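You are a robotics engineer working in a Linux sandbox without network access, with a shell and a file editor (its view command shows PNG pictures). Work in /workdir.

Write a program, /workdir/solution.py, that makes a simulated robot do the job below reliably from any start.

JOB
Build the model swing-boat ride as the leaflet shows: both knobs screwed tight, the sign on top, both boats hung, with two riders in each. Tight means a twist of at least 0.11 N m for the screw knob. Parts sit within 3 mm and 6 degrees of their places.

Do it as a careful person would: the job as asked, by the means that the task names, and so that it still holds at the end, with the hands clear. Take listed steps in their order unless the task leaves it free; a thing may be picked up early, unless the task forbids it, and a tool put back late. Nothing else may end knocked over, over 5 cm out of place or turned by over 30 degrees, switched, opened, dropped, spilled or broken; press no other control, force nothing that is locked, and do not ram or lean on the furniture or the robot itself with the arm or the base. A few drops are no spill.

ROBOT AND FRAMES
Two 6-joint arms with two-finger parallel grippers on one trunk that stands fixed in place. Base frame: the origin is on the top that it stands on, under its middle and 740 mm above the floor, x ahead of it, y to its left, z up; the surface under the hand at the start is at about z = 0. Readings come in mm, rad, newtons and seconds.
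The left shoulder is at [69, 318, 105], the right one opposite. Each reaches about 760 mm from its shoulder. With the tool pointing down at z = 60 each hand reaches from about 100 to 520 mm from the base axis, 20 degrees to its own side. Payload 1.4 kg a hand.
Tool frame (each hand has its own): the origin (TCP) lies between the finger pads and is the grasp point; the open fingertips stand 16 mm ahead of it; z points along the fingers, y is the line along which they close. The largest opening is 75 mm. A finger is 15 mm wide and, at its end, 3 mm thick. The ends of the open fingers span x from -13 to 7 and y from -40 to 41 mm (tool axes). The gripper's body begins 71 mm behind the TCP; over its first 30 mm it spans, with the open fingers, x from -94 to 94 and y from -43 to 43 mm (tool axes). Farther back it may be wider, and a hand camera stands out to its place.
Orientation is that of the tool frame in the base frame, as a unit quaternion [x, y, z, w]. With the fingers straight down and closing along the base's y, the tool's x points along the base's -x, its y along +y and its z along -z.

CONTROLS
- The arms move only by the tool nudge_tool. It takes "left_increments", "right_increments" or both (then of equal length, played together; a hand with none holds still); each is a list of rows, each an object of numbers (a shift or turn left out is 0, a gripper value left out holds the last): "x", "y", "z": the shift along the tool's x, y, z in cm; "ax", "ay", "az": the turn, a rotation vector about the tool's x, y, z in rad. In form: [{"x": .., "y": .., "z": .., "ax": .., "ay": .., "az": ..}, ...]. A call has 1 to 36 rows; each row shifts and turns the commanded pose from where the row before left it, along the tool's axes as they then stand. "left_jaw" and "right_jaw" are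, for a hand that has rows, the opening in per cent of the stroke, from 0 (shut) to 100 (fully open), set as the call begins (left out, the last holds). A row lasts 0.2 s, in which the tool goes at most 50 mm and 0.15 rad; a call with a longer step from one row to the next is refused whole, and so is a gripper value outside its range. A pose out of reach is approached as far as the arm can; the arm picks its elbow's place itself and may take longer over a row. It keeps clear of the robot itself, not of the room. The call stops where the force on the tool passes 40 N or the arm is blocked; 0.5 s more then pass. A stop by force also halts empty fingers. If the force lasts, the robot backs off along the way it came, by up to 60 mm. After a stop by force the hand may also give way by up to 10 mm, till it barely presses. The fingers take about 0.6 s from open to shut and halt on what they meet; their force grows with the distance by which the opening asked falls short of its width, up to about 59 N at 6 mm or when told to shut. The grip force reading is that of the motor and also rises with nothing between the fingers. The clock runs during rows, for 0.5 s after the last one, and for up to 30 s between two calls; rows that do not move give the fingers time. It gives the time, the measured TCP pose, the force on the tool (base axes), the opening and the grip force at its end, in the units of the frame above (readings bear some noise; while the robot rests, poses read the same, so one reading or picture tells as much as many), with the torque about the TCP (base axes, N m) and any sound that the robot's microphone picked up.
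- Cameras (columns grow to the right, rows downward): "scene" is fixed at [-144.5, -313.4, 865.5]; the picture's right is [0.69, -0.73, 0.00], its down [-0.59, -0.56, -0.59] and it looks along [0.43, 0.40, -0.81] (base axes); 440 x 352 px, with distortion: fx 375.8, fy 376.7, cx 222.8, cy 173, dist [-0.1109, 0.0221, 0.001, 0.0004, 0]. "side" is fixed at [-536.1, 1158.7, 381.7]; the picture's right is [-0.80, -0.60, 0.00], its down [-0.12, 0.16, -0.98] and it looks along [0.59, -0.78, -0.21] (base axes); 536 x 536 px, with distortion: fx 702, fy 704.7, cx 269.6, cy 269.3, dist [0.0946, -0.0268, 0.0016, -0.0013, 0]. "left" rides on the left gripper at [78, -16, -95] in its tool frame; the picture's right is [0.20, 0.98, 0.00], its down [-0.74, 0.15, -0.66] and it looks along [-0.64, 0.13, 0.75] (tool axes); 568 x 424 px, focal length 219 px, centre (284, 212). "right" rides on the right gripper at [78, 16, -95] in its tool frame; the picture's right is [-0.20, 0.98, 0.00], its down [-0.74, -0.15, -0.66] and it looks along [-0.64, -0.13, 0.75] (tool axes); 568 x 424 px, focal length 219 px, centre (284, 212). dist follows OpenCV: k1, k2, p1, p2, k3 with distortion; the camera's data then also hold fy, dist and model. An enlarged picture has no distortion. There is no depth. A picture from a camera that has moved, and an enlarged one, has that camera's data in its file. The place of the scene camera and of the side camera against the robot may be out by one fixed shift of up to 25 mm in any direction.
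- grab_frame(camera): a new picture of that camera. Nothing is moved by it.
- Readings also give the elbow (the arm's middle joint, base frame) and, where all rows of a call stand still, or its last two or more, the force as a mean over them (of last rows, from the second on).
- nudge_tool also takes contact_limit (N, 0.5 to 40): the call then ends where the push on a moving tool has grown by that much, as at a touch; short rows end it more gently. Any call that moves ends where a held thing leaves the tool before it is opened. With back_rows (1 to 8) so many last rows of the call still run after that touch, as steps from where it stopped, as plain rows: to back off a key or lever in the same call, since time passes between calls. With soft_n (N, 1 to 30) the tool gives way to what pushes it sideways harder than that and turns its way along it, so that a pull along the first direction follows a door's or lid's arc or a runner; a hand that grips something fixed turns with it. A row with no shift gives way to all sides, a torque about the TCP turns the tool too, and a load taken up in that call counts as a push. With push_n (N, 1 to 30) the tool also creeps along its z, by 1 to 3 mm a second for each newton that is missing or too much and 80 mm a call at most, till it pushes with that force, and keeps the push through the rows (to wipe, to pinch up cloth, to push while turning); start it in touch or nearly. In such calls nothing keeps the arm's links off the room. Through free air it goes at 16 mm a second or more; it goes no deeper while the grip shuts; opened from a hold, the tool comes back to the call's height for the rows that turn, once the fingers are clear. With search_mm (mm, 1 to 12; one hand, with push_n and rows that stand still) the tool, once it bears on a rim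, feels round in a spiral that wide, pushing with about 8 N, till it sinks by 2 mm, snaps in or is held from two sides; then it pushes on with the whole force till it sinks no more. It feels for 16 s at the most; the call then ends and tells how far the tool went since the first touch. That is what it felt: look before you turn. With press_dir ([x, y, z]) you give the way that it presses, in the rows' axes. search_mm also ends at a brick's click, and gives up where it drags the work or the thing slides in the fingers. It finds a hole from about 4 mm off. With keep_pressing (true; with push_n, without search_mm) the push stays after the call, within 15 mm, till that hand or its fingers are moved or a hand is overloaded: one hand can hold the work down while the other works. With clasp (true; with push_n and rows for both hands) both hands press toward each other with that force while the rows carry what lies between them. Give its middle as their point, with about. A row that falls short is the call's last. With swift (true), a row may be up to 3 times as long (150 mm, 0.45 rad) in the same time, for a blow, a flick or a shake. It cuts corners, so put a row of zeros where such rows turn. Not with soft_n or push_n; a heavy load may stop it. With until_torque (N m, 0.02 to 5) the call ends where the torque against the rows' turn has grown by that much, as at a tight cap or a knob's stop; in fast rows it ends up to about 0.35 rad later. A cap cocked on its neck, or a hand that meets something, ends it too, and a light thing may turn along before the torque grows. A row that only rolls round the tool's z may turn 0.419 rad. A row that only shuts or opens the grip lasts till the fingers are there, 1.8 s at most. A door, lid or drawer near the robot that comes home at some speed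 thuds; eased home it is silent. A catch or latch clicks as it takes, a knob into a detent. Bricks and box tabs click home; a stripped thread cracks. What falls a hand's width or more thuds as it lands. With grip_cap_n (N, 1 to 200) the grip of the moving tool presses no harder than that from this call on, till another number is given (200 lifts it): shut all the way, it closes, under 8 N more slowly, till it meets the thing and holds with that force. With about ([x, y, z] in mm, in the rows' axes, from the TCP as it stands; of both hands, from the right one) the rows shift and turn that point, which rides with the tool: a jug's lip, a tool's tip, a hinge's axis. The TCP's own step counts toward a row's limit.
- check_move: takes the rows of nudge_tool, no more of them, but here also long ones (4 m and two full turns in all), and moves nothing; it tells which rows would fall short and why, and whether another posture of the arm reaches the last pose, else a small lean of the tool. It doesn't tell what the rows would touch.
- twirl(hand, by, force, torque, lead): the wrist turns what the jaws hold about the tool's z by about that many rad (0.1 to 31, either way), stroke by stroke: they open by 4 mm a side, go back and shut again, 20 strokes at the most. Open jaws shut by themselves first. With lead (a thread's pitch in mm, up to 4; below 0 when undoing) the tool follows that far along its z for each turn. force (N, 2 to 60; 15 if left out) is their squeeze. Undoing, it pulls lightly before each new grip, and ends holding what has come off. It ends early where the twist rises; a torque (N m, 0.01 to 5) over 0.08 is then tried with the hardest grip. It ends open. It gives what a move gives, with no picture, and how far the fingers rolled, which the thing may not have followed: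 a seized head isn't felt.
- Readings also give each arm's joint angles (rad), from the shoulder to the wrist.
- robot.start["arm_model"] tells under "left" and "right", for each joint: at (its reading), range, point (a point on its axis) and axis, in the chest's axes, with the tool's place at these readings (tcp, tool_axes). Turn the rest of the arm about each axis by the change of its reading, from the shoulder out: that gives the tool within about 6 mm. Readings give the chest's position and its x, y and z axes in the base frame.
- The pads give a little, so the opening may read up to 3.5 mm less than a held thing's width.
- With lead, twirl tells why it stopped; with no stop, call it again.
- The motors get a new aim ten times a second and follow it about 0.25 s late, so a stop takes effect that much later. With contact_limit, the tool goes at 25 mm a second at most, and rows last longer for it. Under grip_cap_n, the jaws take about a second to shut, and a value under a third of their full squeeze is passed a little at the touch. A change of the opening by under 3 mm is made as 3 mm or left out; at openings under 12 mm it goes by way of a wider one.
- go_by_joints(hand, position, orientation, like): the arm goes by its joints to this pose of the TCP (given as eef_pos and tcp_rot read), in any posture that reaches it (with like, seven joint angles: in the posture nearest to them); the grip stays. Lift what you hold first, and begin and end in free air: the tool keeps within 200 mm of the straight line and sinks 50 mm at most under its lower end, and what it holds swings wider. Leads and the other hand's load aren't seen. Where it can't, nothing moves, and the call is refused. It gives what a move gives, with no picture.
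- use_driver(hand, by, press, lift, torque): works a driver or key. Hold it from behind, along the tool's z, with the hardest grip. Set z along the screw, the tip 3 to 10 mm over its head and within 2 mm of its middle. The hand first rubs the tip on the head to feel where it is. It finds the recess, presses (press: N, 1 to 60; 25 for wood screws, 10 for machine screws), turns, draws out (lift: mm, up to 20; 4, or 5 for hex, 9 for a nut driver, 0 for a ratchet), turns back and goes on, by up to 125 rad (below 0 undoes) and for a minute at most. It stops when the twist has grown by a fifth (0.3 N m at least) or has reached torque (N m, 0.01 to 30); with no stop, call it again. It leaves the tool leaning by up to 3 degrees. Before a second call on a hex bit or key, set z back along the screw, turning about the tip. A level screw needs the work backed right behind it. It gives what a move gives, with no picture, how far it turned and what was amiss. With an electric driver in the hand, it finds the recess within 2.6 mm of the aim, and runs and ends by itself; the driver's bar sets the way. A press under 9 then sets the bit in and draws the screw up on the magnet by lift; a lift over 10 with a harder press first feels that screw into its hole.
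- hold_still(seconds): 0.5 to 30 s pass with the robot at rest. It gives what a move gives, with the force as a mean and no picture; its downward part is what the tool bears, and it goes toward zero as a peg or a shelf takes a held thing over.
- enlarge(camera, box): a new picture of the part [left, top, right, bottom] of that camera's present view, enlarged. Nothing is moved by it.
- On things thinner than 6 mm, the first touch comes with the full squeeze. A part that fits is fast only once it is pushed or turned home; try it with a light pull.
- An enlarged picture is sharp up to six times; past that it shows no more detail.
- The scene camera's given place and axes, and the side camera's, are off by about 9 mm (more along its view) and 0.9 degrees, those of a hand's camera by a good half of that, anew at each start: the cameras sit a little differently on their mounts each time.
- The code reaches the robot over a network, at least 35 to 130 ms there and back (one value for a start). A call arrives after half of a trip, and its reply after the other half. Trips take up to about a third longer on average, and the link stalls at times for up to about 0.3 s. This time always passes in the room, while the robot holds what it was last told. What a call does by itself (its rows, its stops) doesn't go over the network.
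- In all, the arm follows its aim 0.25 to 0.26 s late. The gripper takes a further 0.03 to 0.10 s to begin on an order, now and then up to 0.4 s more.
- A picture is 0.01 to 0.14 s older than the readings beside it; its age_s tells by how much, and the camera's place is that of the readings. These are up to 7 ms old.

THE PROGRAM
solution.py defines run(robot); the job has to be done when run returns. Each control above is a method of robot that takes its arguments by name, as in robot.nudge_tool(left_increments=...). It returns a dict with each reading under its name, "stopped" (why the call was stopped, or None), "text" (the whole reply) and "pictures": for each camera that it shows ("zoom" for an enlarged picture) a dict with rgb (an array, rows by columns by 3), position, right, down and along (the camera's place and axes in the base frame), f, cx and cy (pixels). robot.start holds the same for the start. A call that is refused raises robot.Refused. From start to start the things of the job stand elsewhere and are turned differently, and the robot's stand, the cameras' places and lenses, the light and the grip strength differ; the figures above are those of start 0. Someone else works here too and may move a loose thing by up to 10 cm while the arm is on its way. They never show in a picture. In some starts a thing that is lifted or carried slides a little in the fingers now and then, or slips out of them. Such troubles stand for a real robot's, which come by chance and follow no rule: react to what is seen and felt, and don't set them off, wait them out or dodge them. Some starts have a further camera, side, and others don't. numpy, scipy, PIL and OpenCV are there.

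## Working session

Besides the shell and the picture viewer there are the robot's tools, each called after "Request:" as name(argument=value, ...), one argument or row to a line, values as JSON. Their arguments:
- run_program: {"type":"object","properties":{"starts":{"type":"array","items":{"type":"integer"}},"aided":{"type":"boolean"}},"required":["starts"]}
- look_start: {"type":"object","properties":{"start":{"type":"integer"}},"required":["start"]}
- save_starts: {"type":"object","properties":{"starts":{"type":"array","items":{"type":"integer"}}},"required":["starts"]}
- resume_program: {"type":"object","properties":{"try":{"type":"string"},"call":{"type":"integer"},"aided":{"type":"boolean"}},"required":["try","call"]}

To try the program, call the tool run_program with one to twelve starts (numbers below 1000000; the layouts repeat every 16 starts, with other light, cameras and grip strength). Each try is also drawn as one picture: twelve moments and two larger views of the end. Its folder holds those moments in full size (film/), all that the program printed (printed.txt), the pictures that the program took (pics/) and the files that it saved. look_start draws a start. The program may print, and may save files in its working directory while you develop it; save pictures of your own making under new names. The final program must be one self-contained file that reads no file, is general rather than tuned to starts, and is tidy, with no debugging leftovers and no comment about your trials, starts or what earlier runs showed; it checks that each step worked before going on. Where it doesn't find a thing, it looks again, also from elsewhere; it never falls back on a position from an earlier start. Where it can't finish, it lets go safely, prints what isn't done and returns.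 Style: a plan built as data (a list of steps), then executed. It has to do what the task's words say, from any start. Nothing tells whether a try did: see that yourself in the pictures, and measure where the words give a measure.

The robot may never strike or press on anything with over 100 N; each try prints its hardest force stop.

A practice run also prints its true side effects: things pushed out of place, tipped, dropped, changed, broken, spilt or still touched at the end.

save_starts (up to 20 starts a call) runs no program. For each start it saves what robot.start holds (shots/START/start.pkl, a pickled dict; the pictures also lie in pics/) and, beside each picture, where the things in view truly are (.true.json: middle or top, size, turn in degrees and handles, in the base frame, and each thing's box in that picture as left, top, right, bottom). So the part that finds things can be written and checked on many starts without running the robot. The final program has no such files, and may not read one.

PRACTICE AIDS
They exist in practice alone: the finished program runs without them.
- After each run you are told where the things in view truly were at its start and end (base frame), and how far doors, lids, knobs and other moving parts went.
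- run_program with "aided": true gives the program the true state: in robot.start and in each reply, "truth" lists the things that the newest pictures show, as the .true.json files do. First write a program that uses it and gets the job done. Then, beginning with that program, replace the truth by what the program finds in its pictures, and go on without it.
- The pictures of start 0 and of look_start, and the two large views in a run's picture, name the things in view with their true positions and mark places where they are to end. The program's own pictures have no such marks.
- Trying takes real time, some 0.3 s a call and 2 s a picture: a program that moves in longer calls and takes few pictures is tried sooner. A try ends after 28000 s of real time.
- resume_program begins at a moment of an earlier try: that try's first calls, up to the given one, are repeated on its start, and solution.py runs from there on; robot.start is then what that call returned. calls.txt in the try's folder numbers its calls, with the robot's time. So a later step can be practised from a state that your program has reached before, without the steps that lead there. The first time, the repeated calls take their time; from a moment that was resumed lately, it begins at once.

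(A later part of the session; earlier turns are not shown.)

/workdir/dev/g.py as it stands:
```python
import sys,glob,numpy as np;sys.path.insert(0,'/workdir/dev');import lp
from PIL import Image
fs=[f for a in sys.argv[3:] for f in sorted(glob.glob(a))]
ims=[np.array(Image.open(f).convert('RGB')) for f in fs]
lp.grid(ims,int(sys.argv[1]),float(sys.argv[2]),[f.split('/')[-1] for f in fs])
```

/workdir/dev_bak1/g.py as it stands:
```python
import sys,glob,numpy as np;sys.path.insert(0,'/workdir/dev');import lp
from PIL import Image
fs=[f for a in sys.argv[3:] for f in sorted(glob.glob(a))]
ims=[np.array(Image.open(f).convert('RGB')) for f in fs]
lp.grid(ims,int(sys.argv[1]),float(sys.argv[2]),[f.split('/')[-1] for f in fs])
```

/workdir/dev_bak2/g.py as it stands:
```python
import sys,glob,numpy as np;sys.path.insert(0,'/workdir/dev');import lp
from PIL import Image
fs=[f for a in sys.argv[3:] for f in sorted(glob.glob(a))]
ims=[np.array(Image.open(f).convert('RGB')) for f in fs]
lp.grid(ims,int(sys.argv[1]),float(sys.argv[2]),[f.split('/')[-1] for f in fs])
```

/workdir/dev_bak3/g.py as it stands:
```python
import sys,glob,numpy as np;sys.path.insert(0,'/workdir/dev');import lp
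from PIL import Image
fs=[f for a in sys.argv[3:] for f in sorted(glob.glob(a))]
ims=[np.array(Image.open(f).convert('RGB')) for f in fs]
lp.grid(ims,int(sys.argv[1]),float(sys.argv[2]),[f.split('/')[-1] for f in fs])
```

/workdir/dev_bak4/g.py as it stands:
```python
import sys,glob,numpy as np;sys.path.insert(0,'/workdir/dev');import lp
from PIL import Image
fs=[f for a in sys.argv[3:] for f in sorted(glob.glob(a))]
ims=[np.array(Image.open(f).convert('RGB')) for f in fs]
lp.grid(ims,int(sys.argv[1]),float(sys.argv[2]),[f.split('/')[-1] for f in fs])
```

Request:
run_program(
  starts=[7,101,106,107,110,117,122,126],
  aided=true,
)

```text
start 7: the program ran to its end; ended at 1865 s after 1065 calls; force stops 0; side effects: none; picture: runs/051_start7/film.png
truly, at the start (base frame, mm): ride base middle [308.0, 291.0, 11.0], turned -67.0 degrees; a-frame middle [387.0, 611.0, 91.0], turned -88.0 degrees; a-frame middle [391.0, 511.0, 91.0], turned -88.0 degrees; cross beam middle [203.0, 575.0, 34.0], turned -88.0 degrees; swing boat middle [399.0, 33.0, 88.0], turned -92.0 degrees; swing boat middle [395.0, -67.0, 88.0], turned -92.0 degrees; rider doll middle [229.0, 54.0, 39.0], turned -92.0 degrees; rider doll middle [227.0, -1.0, 39.0], turned -92.0 degrees; rider doll middle [225.0, -56.0, 39.0], turned -92.0 degrees; rider doll middle [223.0, -111.0, 39.0], turned -92.0 degrees; ride sign middle [291.0, -33.0, 33.0], turned -92.0 degrees; screw knob middle [272.0, 607.0, 34.0], turned -88.0 degrees; screw knob middle [276.0, 508.0, 34.0], turned -88.0 degrees; swing-boat ride leaflet middle [602.0, 234.0, 133.0], turned -90.0 degrees; boat board middle [326.0, -34.0, 10.0], turned -92.0 degrees; frame board middle [313.0, 579.0, 14.0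], turned -88.0 degrees
truly, at the end (base frame, mm): ride base middle [305.0, 294.0, 11.0], turned -49.0 degrees; a-frame middle [239.0, 369.0, 93.0], turned 130.0 degrees; a-frame middle [370.0, 218.0, 93.0], turned 131.0 degrees; cross beam middle [304.0, 294.0, 163.0], turned 131.0 degrees; swing boat middle [336.0, 257.0, 124.0], turned -49.0 degrees; swing boat middle [271.0, 332.0, 124.0], turned -49.0 degrees; rider doll middle [358.0, 275.0, 85.0], turned 118.0 degrees; rider doll middle [314.0, 237.0, 85.0], turned -47.0 degrees; rider doll middle [294.0, 351.0, 85.0], turned 123.0 degrees; rider doll middle [249.0, 313.0, 85.0], turned -30.0 degrees; ride sign middle [304.0, 294.0, 181.0], turned -48.0 degrees; screw knob middle [239.0, 369.0, 183.0], turned -153.0 degrees; screw knob middle [370.0, 218.0, 183.0], turned 148.0 degrees; frame board middle [313.0, 579.0, 14.0], turned -88.0 degrees
truly, parts that move: brown carton left wall turns from 90 (shut) to 0 (open) degrees: 2 at the start, 2 to 2 on the way, 2 at the end; brown carton front bottom flap turns from 90 (shut) to 0 (open) degrees: 0 at the start, 0 to 0 on the way, 0 at the end
DONE [] 1065 calls 1391 s

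start 101: the program ran to its end; ended at 1614 s after 982 calls; force stops 0; side effects: none; picture: runs/051_start101/film.png
truly, at the start (base frame, mm): ride base middle [297.0, 271.0, 11.0], turned -97.0 degrees; a-frame middle [384.0, 596.0, 91.0], turned -82.0 degrees; a-frame middle [397.0, 497.0, 91.0], turned -82.0 degrees; cross beam middle [205.0, 542.0, 34.0], turned -82.0 degrees; swing boat middle [400.0, 57.0, 88.0], turned -88.0 degrees; swing boat middle [404.0, -43.0, 88.0], turned -88.0 degrees; rider doll middle [229.0, 65.0, 39.0], turned -88.0 degrees; rider doll middle [231.0, 10.0, 39.0], turned -88.0 degrees; rider doll middle [234.0, -45.0, 39.0], turned -88.0 degrees; rider doll middle [236.0, -100.0, 39.0], turned -88.0 degrees; ride sign middle [298.0, -18.0, 33.0], turned -88.0 degrees; screw knob middle [270.0, 581.0, 34.0], turned -82.0 degrees; screw knob middle [283.0, 482.0, 34.0], turned -82.0 degrees; swing-boat ride leaflet middle [598.0, 305.0, 133.0], turned -91.0 degrees; frame board middle [314.0, 557.0, 14.0], turned -82.0 degrees; boat board middle [333.0, -16.0, 10.0], turned -88.0 degrees
truly, at the end (base frame, mm): ride base middle [328.0, 268.0, 11.0], turned -56.0 degrees; a-frame middle [272.0, 350.0, 93.0], turned 124.0 degrees; a-frame middle [385.0, 186.0, 93.0], turned 125.0 degrees; cross beam middle [328.0, 269.0, 163.0], turned 125.0 degrees; swing boat middle [357.0, 227.0, 124.0], turned -55.0 degrees; swing boat middle [299.0, 310.0, 124.0], turned -55.0 degrees; rider doll middle [381.0, 243.0, 85.0], turned 110.0 degrees; rider doll middle [333.0, 210.0, 86.0], turned -47.0 degrees; rider doll middle [323.0, 328.0, 85.0], turned 116.0 degrees; rider doll middle [275.0, 293.0, 85.0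], turned -42.0 degrees; ride sign middle [329.0, 269.0, 181.0], turned -55.0 degrees; screw knob middle [272.0, 350.0, 183.0], turned 140.0 degrees; screw knob middle [385.0, 186.0, 183.0], turned 68.0 degrees; frame board middle [314.0, 557.0, 14.0], turned -82.0 degrees
DONE [] 982 calls 1297 s

start 106: the program ran to its end; ended at 1927 s after 1166 calls; force stops 0; side effects: none; picture: runs/051_start106/film.png
truly, at the start (base frame, mm): ride base middle [325.0, 275.0, 11.0], turned -72.0 degrees; a-frame middle [383.0, 621.0, 91.0], turned -80.0 degrees; a-frame middle [400.0, 523.0, 91.0], turned -80.0 degrees; cross beam middle [206.0, 560.0, 34.0], turned -80.0 degrees; swing boat middle [400.0, 55.0, 88.0], turned -90.0 degrees; swing boat middle [400.0, -45.0, 88.0], turned -90.0 degrees; rider doll middle [230.0, 70.0, 39.0], turned -90.0 degrees; rider doll middle [230.0, 15.0, 39.0], turned -90.0 degrees; rider doll middle [230.0, -40.0, 39.0], turned -90.0 degrees; rider doll middle [230.0, -95.0, 39.0], turned -90.0 degrees; ride sign middle [295.0, -15.0, 33.0], turned -90.0 degrees; screw knob middle [270.0, 602.0, 34.0], turned -80.0 degrees; screw knob middle [287.0, 503.0, 34.0], turned -80.0 degrees; swing-boat ride leaflet middle [603.0, 264.0, 133.0], turned -89.0 degrees; boat board middle [330.0, -15.0, 10.0], turned -90.0 degrees; frame board middle [315.0, 579.0, 14.0], turned -80.0 degrees
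truly, at the end (base frame, mm): ride base middle [321.0, 286.0, 11.0], turned -55.0 degrees; a-frame middle [263.0, 368.0, 93.0], turned 125.0 degrees; a-frame middle [379.0, 205.0, 93.0], turned 125.0 degrees; cross beam middle [321.0, 286.0, 163.0], turned 126.0 degrees; swing boat middle [350.0, 245.0, 124.0], turned -54.0 degrees; swing boat middle [290.0, 329.0, 124.0], turned -54.0 degrees; rider doll middle [374.0, 262.0, 85.0], turned 111.0 degrees; rider doll middle [326.0, 227.0, 85.0], turned -39.0 degrees; rider doll middle [313.0, 346.0, 85.0], turned 110.0 degrees; rider doll middle [263.0, 302.0, 87.0], turned -4.0 degrees; ride sign middle [321.0, 287.0, 181.0], turned -55.0 degrees; screw knob middle [263.0, 368.0, 183.0], turned 130.0 degrees; screw knob middle [379.0, 205.0, 183.0], turned 49.0 degrees; frame board middle [315.0, 579.0, 14.0], turned -80.0 degrees
mount near rider of the left boat: the rider does not go into its seat
   recover at 1014
mount near rider of the left boat: the rider does not sit in its place
   recover at 1086
mount near rider of the left boat: no loose rider is found
   recover at 1112
mount near rider of the left boat: no loose rider is found
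   recover at 1136
mount near rider of the left boat: no loose rider is found
   recover at 1160
LEFT near rider of the left boat 1166 calls 1514 s

start 107: the program ran to its end; ended at 2133 s after 1288 calls; force stops 0; side effects: none; picture: runs/051_start107/film.png
truly, at the start (base frame, mm): ride base middle [323.0, 261.0, 11.0], turned -91.0 degrees; a-frame middle [394.0, 582.0, 91.0], turned -92.0 degrees; a-frame middle [391.0, 482.0, 91.0], turned -92.0 degrees; cross beam middle [208.0, 558.0, 34.0], turned -92.0 degrees; swing boat middle [401.0, 67.0, 88.0], turned -88.0 degrees; swing boat middle [405.0, -33.0, 88.0], turned -88.0 degrees; rider doll middle [231.0, 76.0, 39.0], turned -88.0 degrees; rider doll middle [233.0, 21.0, 39.0], turned -88.0 degrees; rider doll middle [235.0, -34.0, 39.0], turned -88.0 degrees; rider doll middle [236.0, -89.0, 39.0], turned -88.0 degrees; ride sign middle [299.0, -7.0, 33.0], turned -88.0 degrees; screw knob middle [279.0, 586.0, 34.0], turned -92.0 degrees; screw knob middle [276.0, 486.0, 34.0], turned -92.0 degrees; swing-boat ride leaflet middle [609.0, 265.0, 133.0], turned -92.0 degrees; frame board middle [318.0, 555.0, 14.0], turned -92.0 degrees; boat board middle [334.0, -5.0, 10.0], turned -88.0 degrees
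truly, at the end (base frame, mm): ride base middle [326.0, 266.0, 11.0], turned -55.0 degrees; a-frame middle [268.0, 347.0, 93.0], turned 125.0 degrees; a-frame middle [384.0, 185.0, 93.0], turned 125.0 degrees; cross beam middle [326.0, 266.0, 163.0], turned 126.0 degrees; swing boat middle [355.0, 226.0, 124.0], turned -54.0 degrees; swing boat middle [297.0, 305.0, 124.0], turned -54.0 degrees; rider doll middle [379.0, 242.0, 85.0], turned 103.0 degrees; rider doll middle [332.0, 208.0, 85.0], turned -55.0 degrees; rider doll middle [320.0, 322.0, 85.0], turned 110.0 degrees; rider doll middle [275.0, 288.0, 85.0], turned -65.0 degrees; ride sign middle [326.0, 266.0, 181.0], turned -54.0 degrees; screw knob middle [268.0, 347.0, 183.0], turned 122.0 degrees; screw knob middle [384.0, 185.0, 183.0], turned 81.0 degrees; frame board middle [318.0, 555.0, 14.0], turned -92.0 degrees
   # 840 STOPPED stopped in row 9 (left hand): the held thing left the tool; the commanded pose is now the measured one
mount left boat: the left arm stopped: stopped in row 9 (left hand): the held thing left the tool; the commanded pose is now the measured one
   recover at 840
mount near rider of the left boat: the rider does not go into its seat
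   recover at 1175
   # 1176 left hand out of reach, approached as far as the arm can row 9 (row 9: the arm would meet the other arm; short by 3.0 mm and 0.017 rad)
mount near rider of the left boat: the rider can't be brought to its place as it is held
   recover at 1176
DONE [] 1288 calls 1689 s

start 110: the program ran to its end; ended at 1544 s after 905 calls; force stops 0; side effects: none; picture: runs/051_start110/film.png
truly, at the start (base frame, mm): ride base middle [327.0, 184.0, 11.0], turned -84.0 degrees; a-frame middle [387.0, 491.0, 91.0], turned -94.0 degrees; a-frame middle [380.0, 391.0, 91.0], turned -94.0 degrees; cross beam middle [201.0, 474.0, 34.0], turned -94.0 degrees; swing boat middle [403.0, -30.0, 88.0], turned -92.0 degrees; swing boat middle [398.0, -130.0, 88.0], turned -92.0 degrees; rider doll middle [233.0, -8.0, 39.0], turned -92.0 degrees; rider doll middle [231.0, -63.0, 39.0], turned -92.0 degrees; rider doll middle [229.0, -118.0, 39.0], turned -92.0 degrees; rider doll middle [226.0, -173.0, 39.0], turned -92.0 degrees; ride sign middle [295.0, -96.0, 33.0], turned -92.0 degrees; screw knob middle [273.0, 499.0, 34.0], turned -94.0 degrees; screw knob middle [265.0, 399.0, 34.0], turned -94.0 degrees; frame board middle [310.0, 466.0, 14.0], turned -94.0 degrees; boat board middle [330.0, -97.0, 10.0], turned -92.0 degrees
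truly, at the end (base frame, mm): ride base middle [308.0, 193.0, 11.0], turned -73.0 degrees; a-frame middle [279.0, 289.0, 93.0], turned 106.0 degrees; a-frame middle [338.0, 98.0, 93.0], turned 107.0 degrees; cross beam middle [308.0, 194.0, 163.0], turned 107.0 degrees; swing boat middle [323.0, 146.0, 124.0], turned -73.0 degrees; swing boat middle [294.0, 240.0, 124.0], turned -73.0 degrees; rider doll middle [351.0, 155.0, 86.0], turned 94.0 degrees; rider doll middle [296.0, 137.0, 85.0], turned -67.0 degrees; rider doll middle [262.0, -14.0, 39.0], turned -54.0 degrees; rider doll middle [226.0, -173.0, 39.0], turned -92.0 degrees; ride sign middle [309.0, 193.0, 181.0], turned -73.0 degrees; screw knob middle [279.0, 289.0, 183.0], turned 79.0 degrees; screw knob middle [338.0, 98.0, 183.0], turned 34.0 degrees; frame board middle [310.0, 466.0, 14.0], turned -94.0 degrees
mount far rider of the left boat: the rider can't be brought to its place as it is held
   recover at 853
mount far rider of the left boat: the rider can't be brought to its place as it is held
   recover at 853
   # 880 left hand out of reach, approached as far as the arm can row 1 (row 1: the arm would meet the other arm; short by 25.0 mm and 0.087 rad)
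mount far rider of the left boat: the left arm stopped: out of reach
   recover at 880
   # 881 right hand out of reach, approached as far as the arm can row 1 (row 1: the arm would meet the other arm; short by 5.0 mm and 0.017 rad)
   # 882 left hand out of reach, approached as far as the arm can row 1 (row 1: the arm would meet the other arm; short by 36.0 mm and 0.105 rad)
mount far rider of the left boat: the left arm stopped: out of reach
   recover at 882
   # 883 right hand out of reach, approached as far as the arm can row 1 (row 1: the arm would meet the other arm; short by 7.0 mm and 0.017 rad)
   # 884 left hand out of reach, approached as far as the arm can row 1 (row 1: the arm would meet the other arm; short by 35.0 mm and 0.105 rad)
mount far rider of the left boat: the left arm stopped: out of reach
   recover at 884
   # 885 right hand out of reach, approached as far as the arm can row 1 (row 1: the arm would meet the other arm; short by 7.0 mm and 0.017 rad)
   # 886 right hand out of reach, approached as far as the arm can row 1 (row 1: the arm would meet the other arm; short by 7.0 mm and 0.017 rad)
   # 887 right hand out of reach, approached as far as the arm can row 1 (row 1: the arm would meet the other arm; short by 7.0 mm and 0.017 rad)
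   # 888 left hand out of reach, approached as far as the arm can row 1 (row 1: the arm would meet the other arm; short by 34.0 mm and 0.087 rad)
LEFT far rider of the left boat 905 calls 1215 s

start 117: the program ran to its end; ended at 1645 s after 971 calls; force stops 0; side effects: none; picture: runs/051_start117/film.png
truly, at the start (base frame, mm): ride base middle [297.0, 271.0, 11.0], turned -97.0 degrees; a-frame middle [384.0, 596.0, 91.0], turned -82.0 degrees; a-frame middle [397.0, 497.0, 91.0], turned -82.0 degrees; cross beam middle [205.0, 542.0, 34.0], turned -82.0 degrees; swing boat middle [400.0, 57.0, 88.0], turned -88.0 degrees; swing boat middle [404.0, -43.0, 88.0], turned -88.0 degrees; rider doll middle [229.0, 65.0, 39.0], turned -88.0 degrees; rider doll middle [231.0, 10.0, 39.0], turned -88.0 degrees; rider doll middle [234.0, -45.0, 39.0], turned -88.0 degrees; rider doll middle [236.0, -100.0, 39.0], turned -88.0 degrees; ride sign middle [298.0, -18.0, 33.0], turned -88.0 degrees; screw knob middle [270.0, 581.0, 34.0], turned -82.0 degrees; screw knob middle [283.0, 482.0, 34.0], turned -82.0 degrees; swing-boat ride leaflet middle [598.0, 305.0, 133.0], turned -91.0 degrees; frame board middle [314.0, 557.0, 14.0], turned -82.0 degrees; boat board middle [333.0, -16.0, 10.0], turned -88.0 degrees
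truly, at the end (base frame, mm): ride base middle [329.0, 266.0, 11.0], turned -52.0 degrees; a-frame middle [267.0, 345.0, 93.0], turned 127.0 degrees; a-frame middle [390.0, 187.0, 93.0], turned 128.0 degrees; cross beam middle [328.0, 266.0, 163.0], turned 128.0 degrees; swing boat middle [359.0, 227.0, 124.0], turned -52.0 degrees; swing boat middle [298.0, 304.0, 124.0], turned -52.0 degrees; rider doll middle [381.0, 246.0, 85.0], turned 114.0 degrees; rider doll middle [336.0, 210.0, 85.0], turned -47.0 degrees; rider doll middle [319.0, 322.0, 85.0], turned 114.0 degrees; rider doll middle [274.0, 285.0, 86.0], turned -37.0 degrees; ride sign middle [329.0, 267.0, 181.0], turned -51.0 degrees; screw knob middle [267.0, 345.0, 183.0], turned 137.0 degrees; screw knob middle [390.0, 187.0, 183.0], turned 59.0 degrees; frame board middle [314.0, 557.0, 14.0], turned -82.0 degrees
DONE [] 971 calls 1335 s

start 122: the program ran to its end; ended at 1292 s after 951 calls; force stops 0; side effects: none; picture: runs/051_start122/film.png
truly, at the start (base frame, mm): ride base middle [325.0, 275.0, 11.0], turned -72.0 degrees; a-frame middle [383.0, 621.0, 91.0], turned -80.0 degrees; a-frame middle [400.0, 523.0, 91.0], turned -80.0 degrees; cross beam middle [206.0, 560.0, 34.0], turned -80.0 degrees; swing boat middle [400.0, 55.0, 88.0], turned -90.0 degrees; swing boat middle [400.0, -45.0, 88.0], turned -90.0 degrees; rider doll middle [230.0, 70.0, 39.0], turned -90.0 degrees; rider doll middle [230.0, 15.0, 39.0], turned -90.0 degrees; rider doll middle [230.0, -40.0, 39.0], turned -90.0 degrees; rider doll middle [230.0, -95.0, 39.0], turned -90.0 degrees; ride sign middle [295.0, -15.0, 33.0], turned -90.0 degrees; screw knob middle [270.0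, 602.0, 34.0], turned -80.0 degrees; screw knob middle [287.0, 503.0, 34.0], turned -80.0 degrees; swing-boat ride leaflet middle [603.0, 264.0, 133.0], turned -89.0 degrees; boat board middle [330.0, -15.0, 10.0], turned -90.0 degrees; frame board middle [315.0, 579.0, 14.0], turned -80.0 degrees
truly, at the end (base frame, mm): ride base middle [320.0, 273.0, 11.0], turned -47.0 degrees; a-frame middle [251.0, 345.0, 93.0], turned 133.0 degrees; a-frame middle [390.0, 202.0, 95.0], turned 132.0 degrees; cross beam middle [321.0, 275.0, 164.0], turned 136.0 degrees; swing boat middle [400.0, 55.0, 88.0], turned -90.0 degrees; swing boat middle [400.0, -45.0, 88.0], turned -90.0 degrees; rider doll middle [230.0, 70.0, 39.0], turned -90.0 degrees; rider doll middle [230.0, 15.0, 39.0], turned -90.0 degrees; rider doll middle [230.0, -40.0, 39.0], turned -90.0 degrees; rider doll middle [230.0, -95.0, 39.0], turned -90.0 degrees; ride sign middle [295.0, -15.0, 33.0], turned -90.0 degrees; screw knob middle [314.0, 582.0, 34.0], turned -79.0 degrees; screw knob middle [392.0, 205.0, 185.0], turned 60.0 degrees; frame board middle [315.0, 579.0, 14.0], turned -80.0 degrees
mount left knob: the knob does not take the thread
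   recover at 557
mount left knob: the knob does not take the thread
   recover at 643
mount left knob: the knob does not take the thread
   recover at 760
mount left knob: the knob does not take the thread
   recover at 840
mount left knob: the knob does not take the thread
   recover at 933
LEFT left knob 951 calls 1181 s

start 126: the program ran to its end; ended at 1614 s after 968 calls; force stops 0; side effects: none; picture: runs/051_start126/film.png
truly, at the start (base frame, mm): ride base middle [327.0, 184.0, 11.0], turned -84.0 degrees; a-frame middle [387.0, 491.0, 91.0], turned -94.0 degrees; a-frame middle [380.0, 391.0, 91.0], turned -94.0 degrees; cross beam middle [201.0, 474.0, 34.0], turned -94.0 degrees; swing boat middle [403.0, -30.0, 88.0], turned -92.0 degrees; swing boat middle [398.0, -130.0, 88.0], turned -92.0 degrees; rider doll middle [233.0, -8.0, 39.0], turned -92.0 degrees; rider doll middle [231.0, -63.0, 39.0], turned -92.0 degrees; rider doll middle [229.0, -118.0, 39.0], turned -92.0 degrees; rider doll middle [226.0, -173.0, 39.0], turned -92.0 degrees; ride sign middle [295.0, -96.0, 33.0], turned -92.0 degrees; screw knob middle [273.0, 499.0, 34.0], turned -94.0 degrees; screw knob middle [265.0, 399.0, 34.0], turned -94.0 degrees; frame board middle [310.0, 466.0, 14.0], turned -94.0 degrees; boat board middle [330.0, -97.0, 10.0], turned -92.0 degrees
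truly, at the end (base frame, mm): ride base middle [315.0, 188.0, 11.0], turned -74.0 degrees; a-frame middle [286.0, 283.0, 93.0], turned 106.0 degrees; a-frame middle [342.0, 92.0, 93.0], turned 106.0 degrees; cross beam middle [314.0, 188.0, 163.0], turned 107.0 degrees; swing boat middle [329.0, 138.0, 124.0], turned -73.0 degrees; swing boat middle [299.0, 235.0, 124.0], turned -73.0 degrees; rider doll middle [357.0, 147.0, 85.0], turned 94.0 degrees; rider doll middle [301.0, 129.0, 85.0], turned -75.0 degrees; rider doll middle [327.0, 243.0, 85.0], turned 92.0 degrees; rider doll middle [271.0, 226.0, 86.0], turned 83.0 degrees; ride sign middle [315.0, 188.0, 181.0], turned -73.0 degrees; screw knob middle [286.0, 283.0, 183.0], turned 111.0 degrees; screw knob middle [342.0, 92.0, 183.0], turned 44.0 degrees; frame board middle [310.0, 466.0, 14.0], turned -94.0 degrees
mount right A-frame: the frame does not go into its slot
   recover at 105
DONE [] 968 calls 1306 s
```

```bash
cd /workdir/runs; awk '/^STEP cross beam/{p=1} p{print}' 051_start122/notes.txt | cut -c1-170 | head -130
```

```text
STEP cross beam 135 218
  grasp 135 left beam [234. 544.  34.] 180 20 18
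    139 boa99 bea74 kno94 kno87 
    140 boa100 bea88 
    142 boa89 bea92 
    145 boa92 bea77 kno93 kno60 
  width 17.0
    149 boa100 bea*67 kno93 kno80 true-est [-0.4 -1.8 -1.2] tilt 0
    154 bas99 boa94 boa97 fra61 bea*63 boa86 boa94 rid97 rid84 rid88 rid86 sig70 true-est [ 0.7 -0.  -0.2] tilt 1
    157 bas93 boa96 boa80 fra73 fra86 bea*57 boa78 rid68 boa87 rid88 sig85 kno31 true-est [-0.3  0.1  0.6] tilt 1
    160 bas100 boa100 fra71 bea*60 boa82 boa90 rid81 rid94 sig84 boa90 fra80 kno28 true-est [-0.3 -0.   0.7] tilt 0
      off 165 [-0.5 -0.9 17.1]
      off 165 [-0.5 -0.9 17.1]
    170 bas96 boa98 fra68 bea*63 boa85 boa90 rid91 rid82 rid83 rid78 sig76 boa86 fra82 kno24 true-est [-0.7  0.3  0.1] tilt 0
      off 170 [-0.7  0.3 -0.1]
    176 bas99 boa98 boa89 fra68 bea62 boa86 boa94 rid94 rid84 rid83 rid81 sig70 fra82 kno20 
      off 176 [-1.   0.1 -0.3]
  accept 176 0.62 true-est [-0. -0. -0.] tilt 0
STEP right knob 176 277
  grasp 176 left knob [310. 486.  20.] 320 20 26
    181 bas99 boa100 fra72 kno94 kno100 
    182 boa100 kno94 kno79 
    184 boa95 kno89 
    187 bas100 boa96 fra96 kno93 kno100 
  width 24.2
    191 bas100 boa96 fra82 kno*75 kno98 true-est [-1.2 -1.3 -0.5] tilt 0
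    195 bas97 boa99 fra63 bea90 boa92 boa94 kno*67 rid92 rid78 rid88 sig90 true-est [ 0.1  0.2 -1.1] tilt 0
    197 boa97 fra97 bea75 boa94 boa94 kno*73 boa93 true-est [-0.8  0.3 -0.4] tilt 0
    200 boa100 fra90 bea69 boa99 kno*82 boa94 true-est [-0.3  0.6 -0.3] tilt 1
    208 boa98 fra90 bea76 boa99 kno*80 boa98 true-est [-1.6  0.2  0.1] tilt 1
      off 208 [-0.3 -0.2  5.7]
    214 bas91 boa98 fra85 bea79 boa91 boa92 kno88 rid90 rid84 rid92 sig98 boa98 
      off 214 [ 0.2 -0.4  5.7]
  accept 214 0.88 true-est [-0.2 -0.1  0.1] tilt 0
STEP right knob 214 342
    222 bas99 boa97 fra92 fra77 bea93 kno98 kno97 
    223 bea75 kno89 
    225 bea73 kno84 
    228 bas100 boa95 fra75 fra77 bea81 kno84 
    234 bea73 kno85 
    241 bea70 kno85 
    248 bea72 kno84 
    254 bea72 kno84 
    261 bea72 kno80 
    267 bea73 kno84 
    274 bea75 kno82 
    280 bea74 kno84 
    286 bea74 kno85 
    293 bea73 kno86 
    300 bea74 kno85 
    307 bea73 kno80 
    313 bea71 kno83 
    319 bea75 kno84 
    326 bea73 kno84 
    333 bea71 kno87 
    340 bea70 kno86 
    344 bas98 boa94 fra76 fra80 bea79 kno78 kno86 boa97 boa75 boa80 
    347 bas86 boa90 fra83 fra73 bea76 kno79 kno86 boa98 boa77 boa82 
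    350 bas64 boa87 fra71 fra68 bea63 kno62 kno93 boa99 boa76 boa83 
    353 bas53 boa86 boa91 fra50 fra51 bea52 kno43 kno100 boa79 boa83 
    356 bas29 boa75 boa85 fra51 fra37 bea53 boa81 kno54 boa76 
    359 bas24 boa71 boa93 fra43 fra42 bea26 boa72 kno14 boa78 
    362 bas81 boa76 boa92 fra23 fra31 bea2 boa72 kno5 boa78 
    365 bas81 boa97 boa94 fra39 bea7 boa82 kno10 boa82 
    368 bas27 boa96 boa92 fra67 bea44 boa81 boa84 kno33 
    371 bas30 boa97 boa99 fra58 bea33 boa84 boa84 kno14 
    374 bas30 boa98 boa95 fra62 bea33 boa84 boa85 kno17 
    377 bas23 boa97 boa94 fra60 bea39 boa88 boa87 kno23 
    380 bas22 boa97 fra60 bea55 boa87 boa89 kno26 boa100 
    383 bas22 boa97 fra61 bea50 boa87 boa88 kno21 boa98 
    386 bas27 boa99 fra64 bea61 boa88 boa90 kno22 boa98 
    389 bas31 boa98 fra61 bea49 boa89 boa88 kno30 boa100 
    392 bas42 boa97 fra54 bea44 boa89 boa88 kno27 sig100 boa100 
    395 bas35 boa98 fra63 bea47 boa88 boa88 kno32 sig96 boa100 
    398 bas35 boa97 fra47 bea31 boa87 boa89 kno26 sig89 boa100 
    401 bas39 boa99 fra46 bea38 boa89 boa90 kno29 rid93 rid73 rid71 sig76 boa100 
    404 bas37 boa98 fra49 bea60 boa87 boa89 kno22 rid98 rid84 rid88 sig64 boa98 
    407 bas36 boa95 fra48 bea52 boa87 boa88 kno22 rid95 rid85 rid84 rid88 sig63 boa98 
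    410 bas39 boa98 fra41 bea49 boa88 boa87 kno24 rid94 rid89 rid90 rid93 sig67 boa98 
    413 bas39 boa98 fra43 bea54 boa89 boa88 kno23 rid93 rid93 rid95 rid95 sig65 boa98 
    416 bas34 boa98 fra46 bea58 boa83 boa86 kno42 rid93 rid90 rid91 rid91 sig67 boa98 
    421 bas76 boa84 fra72 fra11 bea8 kno18 
    425 bas45 boa88 fra76 fra19 bea13 kno63 boa97 boa86 boa85 
    428 bas44 boa89 fra82 fra24 bea15 kno63 boa98 boa87 boa86 
    431 bas48 boa79 fra78 fra37 bea19 kno68 boa98 boa85 boa85 
    434 bas55 boa85 fra71 fra24 bea19 kno58 boa98 boa84 boa84 
    437 bas44 boa86 boa97 fra73 fra30 bea18 kno72 boa85 boa85 
    440 bas38 boa99 boa95 fra63 fra25 bea21 kno73 boa85 boa87 
    443 bas40 boa98 boa95 fra60 bea32 boa88 kno78 boa85 
    446 bas67 boa99 boa94 fra63 bea34 boa86 kno81 boa84 
STEP left knob 449 706
  grasp 449 left knob [300. 581.  20.] 330 25 26
    453 boa95 kno96 
    454 boa91 kno89 
    457 boa89 kno96 
    460 boa83 kno94 
  width 24.2
    465 boa95 kno*89 true-est [ 0.6  0.1 -9. ] tilt 1
    470 bas93 boa94 fra75 fra32 bea14 kno*83 true-est [ 0.  10.4 -1. ] tilt 2
    473 bas42 boa94 boa89 fra95 fra42 bea38 boa95 boa77 kno*88 rid61 rid68 rid64 rid72 sig89 true-est [-0.7  7.1 -0.6] tilt 2
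    476 boa93 fra0 bea33 kno*97 true-est [ 0.2  6.8 -0.1] tilt 2
    482 boa91 bea50 kno*85 fra94 true-est [-1.3  5.6 -0.3] tilt 2
      off 482 [ 2.4 -2.2  9.1]
    485 boa96 bea46 kno*95 fra94 true-est [-0.9  5.   0. ] tilt 3
    493 boa99 fra77 bea53 kno*86 true-est [-0.7  5.  -0.2] tilt 2
      off 493 [0.9 0.3 9. ]
    496 boa95 fra76 bea50 kno*96 true-est [-0.9  4.4 -0.6] tilt 3
    505 boa93 fra79 bea52 kno*87 true-est [-0.7  4.8  0.3] tilt 2
      off 505 [-0.2  0.8  8.5]
    508 boa94 fra80 bea54 kno*91 true-est [-0.7  5.1 -0.3] tilt 2
    515 boa99 fra78 bea54 kno*86 true-est [-1.1  4.5  0. ] tilt 2
      off 515 [-1.  -0.2  8.8]
    518 boa98 bea54 kno*95 fra92 true-est [-0.7  4.5 -0.5] tilt 2
    527 boa99 fra81 bea51 kno*88 true-est [-1.3  4.9  0. ] tilt 2
      off 527 [-0.6  0.3  8.8]
    530 boa98 bea45 kno*94 fra92 true-est [-0.7  5.1 -0.4] tilt 2
    537 boa100 fra75 bea53 kno*87 true-est [-0.6  4.5  0.1] tilt 2
      off 537 [-0.8  0.3  8.7]
    540 boa98 fra85 bea54 kno*94 true-est [-0.5  4.3 -0.2] tilt 3
    545 boa100 fra82 bea56 kno*88 true-est [-0.7  3.8  0.1] tilt 2
      off 545 [-0.7  0.8  8.7]
    548 boa96 bea55 kno*95 fra94 true-est [-0.3  3.3  0.3] tilt 3
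    557 boa99 bea59 kno*86 fra94 true-est [-0.2  2.9  0. ] tilt 2
      off 557 [0.9 0.1 8.8]
  RECOVER 557
    561 bas72 boa92 fra61 fra87 bea40 kno*83 true-est [-0.9  5.6 -0.8] tilt 2
    563 bas11 boa96 fra79 bea49 kno*84 true-est [-0.9  2.8  0. ] tilt 2
    566 boa99 fra84 bea58 kno*97 true-est [-0.2  2.9 -0.4] tilt 2
    570 boa95 fra86 bea59 kno*87 true-est [-0.2  2.2  0.1] tilt 2
      off 570 [0.1 0.4 8.7]
```

```bash
cd /workdir/runs/051_start122; ls | head -5; ls d034* d035* d036*; python3 /workdir/dev/g.py 4 0.8 d0344_* d0350_* d0356_* d0362_* d0368_* d0416_*; sed -n 340,372p calls.txt | cut -c1-200
```

```text
calls.txt
ck_135_5.pkl
ck_176_6.pkl
ck_214_7.pkl
ck_28_2.pkl
d0340_0_l.jpg
d0344_0_l.jpg
d0344_1_l.jpg
d0347_0_l.jpg
d0347_1_l.jpg
d0350_0_l.jpg
d0350_1_l.jpg
d0353_0_l.jpg
d0353_1_l.jpg
d0356_0_l.jpg
d0356_1_l.jpg
d0359_0_l.jpg
d0359_1_l.jpg
d0362_0_l.jpg
d0362_1_l.jpg
d0365_0_l.jpg
d0365_1_l.jpg
d0368_0_l.jpg
d0368_1_l.jpg
340 630.9 s enlarge
341 631.8 s nudge_tool
342 633.0 s nudge_tool
343 633.0 s grab_frame
344 633.1 s grab_frame
345 634.5 s nudge_tool
346 634.6 s grab_frame
347 634.7 s grab_frame
348 636.1 s nudge_tool
349 636.2 s grab_frame
350 636.3 s grab_frame
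351 637.4 s nudge_tool
352 637.5 s grab_frame
353 637.6 s grab_frame
354 638.8 s nudge_tool
355 638.9 s grab_frame
356 638.9 s grab_frame
357 640.3 s nudge_tool
358 640.4 s grab_frame
359 640.5 s grab_frame
360 641.9 s nudge_tool
361 642.0 s grab_frame
362 642.0 s grab_frame
363 643.6 s nudge_tool
364 643.6 s grab_frame
365 643.7 s grab_frame
366 644.8 s nudge_tool
367 644.9 s grab_frame
368 645.0 s grab_frame
369 646.1 s nudge_tool
370 646.1 s grab_frame
371 646.2 s grab_frame
372 647.3 s nudge_tool
```

View /tmp/m.png

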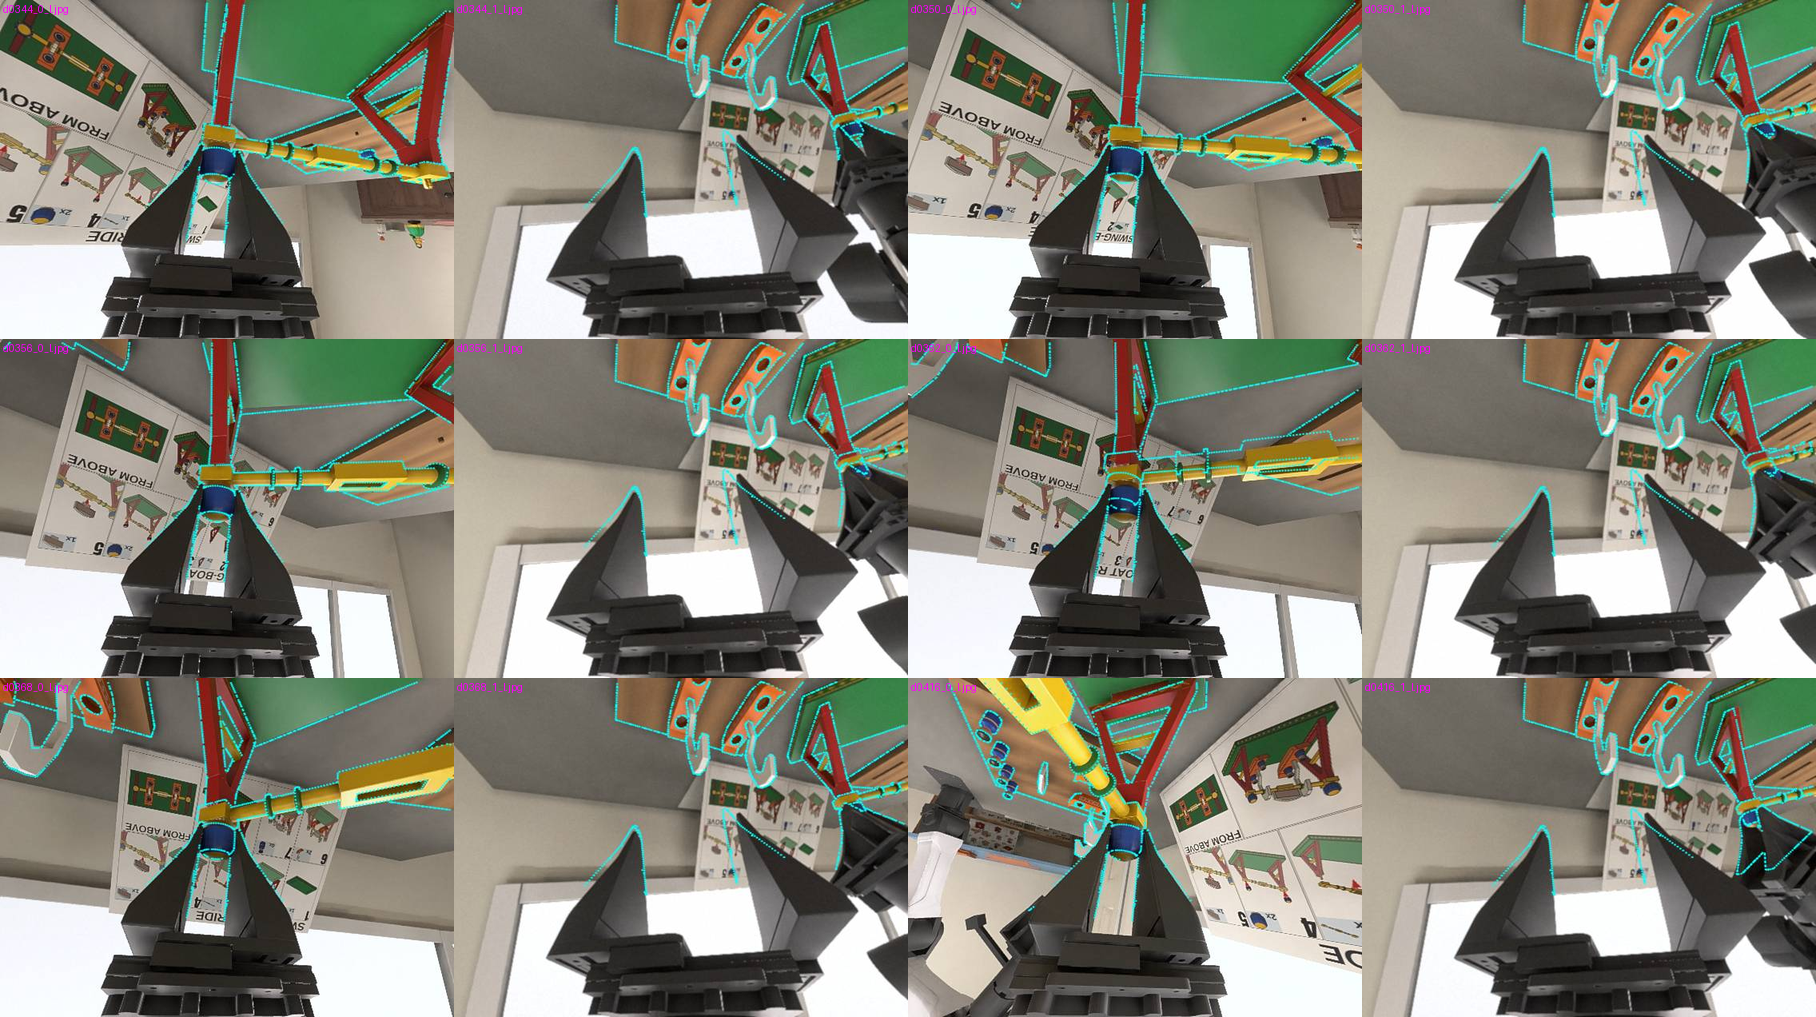

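```bash
cd /workdir/runs; awk '/^STEP near rider of the left/{p=1} p{print}' 051_start106/notes.txt | cut -c1-170 | head -90; ls 051_start122/pics | head -8
```

```text
STEP near rider of the left boat 880 1189
  grasp 880 left rider [ 223. -100.   20.] 0 -15 18
    887 boa100 rid71 
    888 boa100 rid82 
    890 boa100 rid79 
    893 boa100 rid75 
  width 16.3
    898 boa100 rid*75 true-est [-0.2  1.7 -0. ] tilt 1
    903 bas97 boa98 boa100 fra87 fra88 bea84 boa72 boa65 kno94 rid56 rid62 rid*55 rid61 sig99 true-est [-1.1  1.9 -3. ] tilt 3
    906 bas67 boa100 boa85 fra76 fra68 bea69 boa71 boa64 rid75 rid*62 rid48 kno71 true-est [-1.4  2.4 -1.9] tilt 3
    910 bas77 boa88 boa86 fra74 fra74 bea89 boa76 boa66 kno99 rid57 rid*60 rid62 sig81 rid44 true-est [-1.1  1.2 -0.9] tilt 11
    920 bas75 boa99 fra60 fra27 bea79 boa86 boa53 kno99 rid70 rid61 rid*47 rid63 sig97 boa71 true-est [-1.4  1.1 -2.1] tilt 7
      off 920 [ 3.  -1.3 13.7]
    925 bas79 boa90 boa73 fra67 fra89 bea93 boa76 boa62 kno98 rid63 rid*42 rid53 sig89 rid60 true-est [-1.1  0.9 -1.3] tilt 10
    934 bas76 boa100 fra57 fra51 bea84 boa89 boa57 kno96 rid71 rid50 rid*55 rid66 sig36 boa89 true-est [-1.9  1.6 -2.1] tilt 11
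      off 934 [ 3.2 -3.9 14.5]
    939 bas72 boa67 boa98 fra59 fra93 bea82 boa77 boa69 kno91 rid71 rid66 rid*31 rid52 sig90 true-est [-1.4  0.6 -1.8] tilt 11
    946 bas60 fra57 bea67 boa85 rid*50 boa74 boa55 rid71 true-est [-1.5  1.7 -2.2] tilt 10
      off 946 [ 2.3 -2.  14.2]
    950 bas59 fra66 bea89 boa65 rid*26 boa86 boa54 rid53 true-est [-0.9  0.5 -2.2] tilt 11
    958 bas66 fra59 bea65 boa80 rid*48 boa74 boa57 rid50 true-est [-1.4  0.8 -1.7] tilt 10
      off 958 [ 2.5 -2.2 13.8]
    962 bas55 bea91 boa57 rid*39 boa75 fra70 boa53 rid50 true-est [-1.5  1.2 -2. ] tilt 11
    969 bas62 fra59 bea64 boa84 rid*51 boa80 boa56 rid38 true-est [-1.3  1.2 -1.9] tilt 10
      off 969 [ 1.4 -2.2 13.6]
    973 bas57 fra67 bea89 boa66 rid*30 boa75 boa50 rid21 true-est [-1.4  0.8 -2.1] tilt 11
    984 bas59 fra59 bea64 boa84 rid*54 boa80 boa56 true-est [-1.2  1.  -2.2] tilt 10
      off 984 [ 1.9 -2.9 14.1]
    988 bas59 fra61 bea84 boa74 rid*37 boa81 boa55 rid25 true-est [-0.5  1.1 -2.7] tilt 11
    999 bas61 fra57 bea75 boa86 rid*61 boa87 boa60 true-est [-1.5  0.8 -2.8] tilt 10
      off 999 [ 2.6 -1.7 13.9]
    1003 bas57 fra65 bea84 boa69 rid*20 boa90 boa54 rid11 true-est [-0.8  0.4 -2.4] tilt 11
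    1013 bas64 fra59 bea73 boa87 rid*63 boa63 boa55 true-est [-1.5  1.5 -2.7] tilt 11
      off 1013 [ 2.6 -2.3 13.7]
  RECOVER 1014
    1018 bas87 boa76 boa94 fra76 fra87 bea72 boa85 boa39 kno99 rid*68 rid17 sig55 true-est [-1.8  0.5 -1.3] tilt 13
    1020 bas72 fra68 bea61 boa66 boa64 rid*83 boa74 rid0 true-est [-1.8  0.3 -1.6] tilt 13
    1024 bas77 boa85 boa90 fra58 fra68 bea77 boa80 boa71 kno100 rid*71 rid18 sig50 true-est [-2.2  1.2 -0.5] tilt 20
    1033 bas69 boa92 fra63 fra68 bea79 boa74 boa55 kno94 rid42 rid*60 rid41 sig41 boa77 true-est [-1.8  0.4 -1.1] tilt 9
      off 1033 [2.9 2.3 5.9]
    1038 bas74 boa83 boa94 fra63 fra75 bea81 boa80 boa62 kno100 rid*68 rid38 sig47 true-est [-1.5  1.1  1.8] tilt 21
    1046 bas73 boa100 fra64 fra61 bea78 boa74 boa44 kno95 rid41 rid*62 rid38 sig32 boa52 true-est [-2.2  0.4  0.7] tilt 8
      off 1046 [3.2 2.4 6.3]
    1051 bas76 boa82 boa79 fra62 fra70 bea83 boa72 boa64 kno100 rid*62 rid33 sig43 true-est [-1.8  1.   2.5] tilt 21
    1059 bas75 boa89 fra62 fra56 bea66 boa71 boa56 kno100 rid39 rid33 rid*46 rid52 sig35 boa89 true-est [-2.3  1.6  2.5] tilt 8
      off 1059 [1.7 1.6 8.2]
    1064 bas79 boa88 boa73 fra61 fra89 bea72 boa79 boa63 kno98 rid48 rid*49 rid57 sig46 true-est [-2.3  1.3  4.1] tilt 19
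    1076 bas75 fra58 fra40 bea63 boa75 boa51 kno100 rid73 rid23 rid*51 rid52 sig32 boa79 true-est [-3.4  1.7  3.8] tilt 8
      off 1076 [0.3 2.4 8.1]
    1082 bas81 boa100 boa83 fra69 fra64 bea73 boa76 boa69 kno98 kno89 rid30 rid16 rid53 sig61 
      off 1082 [-1.1  0.8  1.8]
    1083 bas92 boa100 boa99 fra70 fra53 bea72 boa82 boa62 kno97 kno96 rid25 rid25 rid33 sig62 
    1085 bas70 fra75 bea77 boa74 boa70 rid31 rid52 boa80 
      off 1085 [-1.5  0.7  1.8]
    1086 bas90 boa100 boa100 fra71 fra61 bea69 boa83 boa63 kno98 kno92 rid30 sig63 
  accept 1086 0 true-est [ 7.5 -9.6 -0.7] tilt 66
  RECOVER 1086
    1091 bas99 boa100 boa98 fra73 fra75 bea62 boa69 boa74 kno100 kno90 rid64 rid43 sig78 
    1094 bas96 boa99 boa100 fra55 fra84 bea53 boa57 boa60 rid66 rid39 rid34 sig37 
    1097 bas95 boa99 boa100 fra70 fra40 bea71 boa75 boa81 kno100 kno95 rid76 rid56 sig19 
    1100 bas94 boa99 fra68 fra61 bea80 boa60 boa83 kno78 rid58 rid59 sig50 
    1103 bas94 boa94 boa94 fra89 fra82 bea56 boa75 boa70 kno0 kno76 rid67 rid38 rid21 sig92 
    1106 bas96 boa98 boa95 fra87 fra92 bea65 boa70 boa74 kno67 rid48 rid29 rid32 sig90 
    1109 bas92 boa100 boa69 fra78 fra70 bea71 boa77 boa78 kno95 rid73 rid69 rid50 sig85 
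    1112 bas97 boa99 fra79 bea92 boa67 boa96 kno100 
  RECOVER 1112
    1115 bas98 boa100 boa93 fra75 fra76 bea61 boa69 boa71 kno82 kno95 rid59 rid21 sig74 
    1118 bas95 boa99 boa100 fra70 fra53 bea64 boa79 boa85 kno100 kno94 rid79 rid60 sig17 
    1121 bas97 boa99 boa100 fra51 fra78 bea60 boa59 boa66 rid60 rid50 rid48 sig36 
    1124 bas90 boa99 fra73 fra65 bea80 boa63 boa85 kno81 rid45 rid52 sig54 
    1127 bas95 boa92 boa96 fra88 fra83 bea61 boa80 boa67 kno78 rid64 rid29 rid7 sig94 
    1130 bas95 boa98 boa100 fra90 fra87 bea73 boa70 boa73 kno62 rid65 rid19 rid41 sig97 
    1133 bas92 boa100 boa69 fra78 fra71 bea67 boa76 boa79 kno87 rid63 rid67 rid44 sig86 
    1136 bas97 boa100 fra83 bea95 boa68 boa100 kno100 
  RECOVER 1136
    1139 bas98 boa100 boa97 fra76 fra74 bea59 boa69 boa74 kno83 kno93 rid57 rid36 sig85 
    1142 bas78 boa98 boa100 fra78 fra76 bea84 boa70 boa81 kno86 kno95 rid56 sig93 
    1145 bas98 boa98 boa100 fra51 fra83 bea55 boa57 boa65 rid58 rid53 rid45 sig35 
    1148 bas95 boa100 boa100 fra71 fra50 bea69 boa77 boa80 kno100 kno94 rid90 rid61 sig20 
    1151 bas96 boa99 boa95 fra93 bea39 boa61 kno80 sig0 
    1154 bas94 boa100 boa68 fra78 fra71 bea68 boa78 boa78 kno89 rid72 rid57 rid27 sig83 
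    1157 boa100 
    1160 bas94 boa100 fra72 bea94 boa91 kno71 
  RECOVER 1160
000_left.json
000_left.png
000_right.json
000_right.png
000_scene.json
000_scene.png
000_side.json
000_side.png
```

```bash
cd /workdir/runs/051_start106; python3 /workdir/dev/g.py 4 0.8 d0906_* d0910_[23]* d0920_[23]* d0946_* d0950_* d1033_[23]* | tail -1; ls d0906_* d0910_* d0920_* d1033_*; cd ../; grep -A6 "STEP .* rider" 051_start106/notes.txt | grep grasp
```

```text
d0906_0_l.jpg
d0906_1_l.jpg
d0906_2_l.jpg
d0910_0_l.jpg
d0910_1_l.jpg
d0910_2_l.jpg
d0920_0_l.jpg
d0920_1_l.jpg
d0920_2_l.jpg
d1033_0_l.jpg
d1033_1_l.jpg
d1033_2_l.jpg
  grasp 752 left rider [226.  65.  20.] 20 0 18
  grasp 796 left rider [224.  11.  20.] 0 -10 18
  grasp 838 left rider [224. -45.  20.] 10 0 18
  grasp 880 left rider [ 223. -100.   20.] 0 -15 18
```

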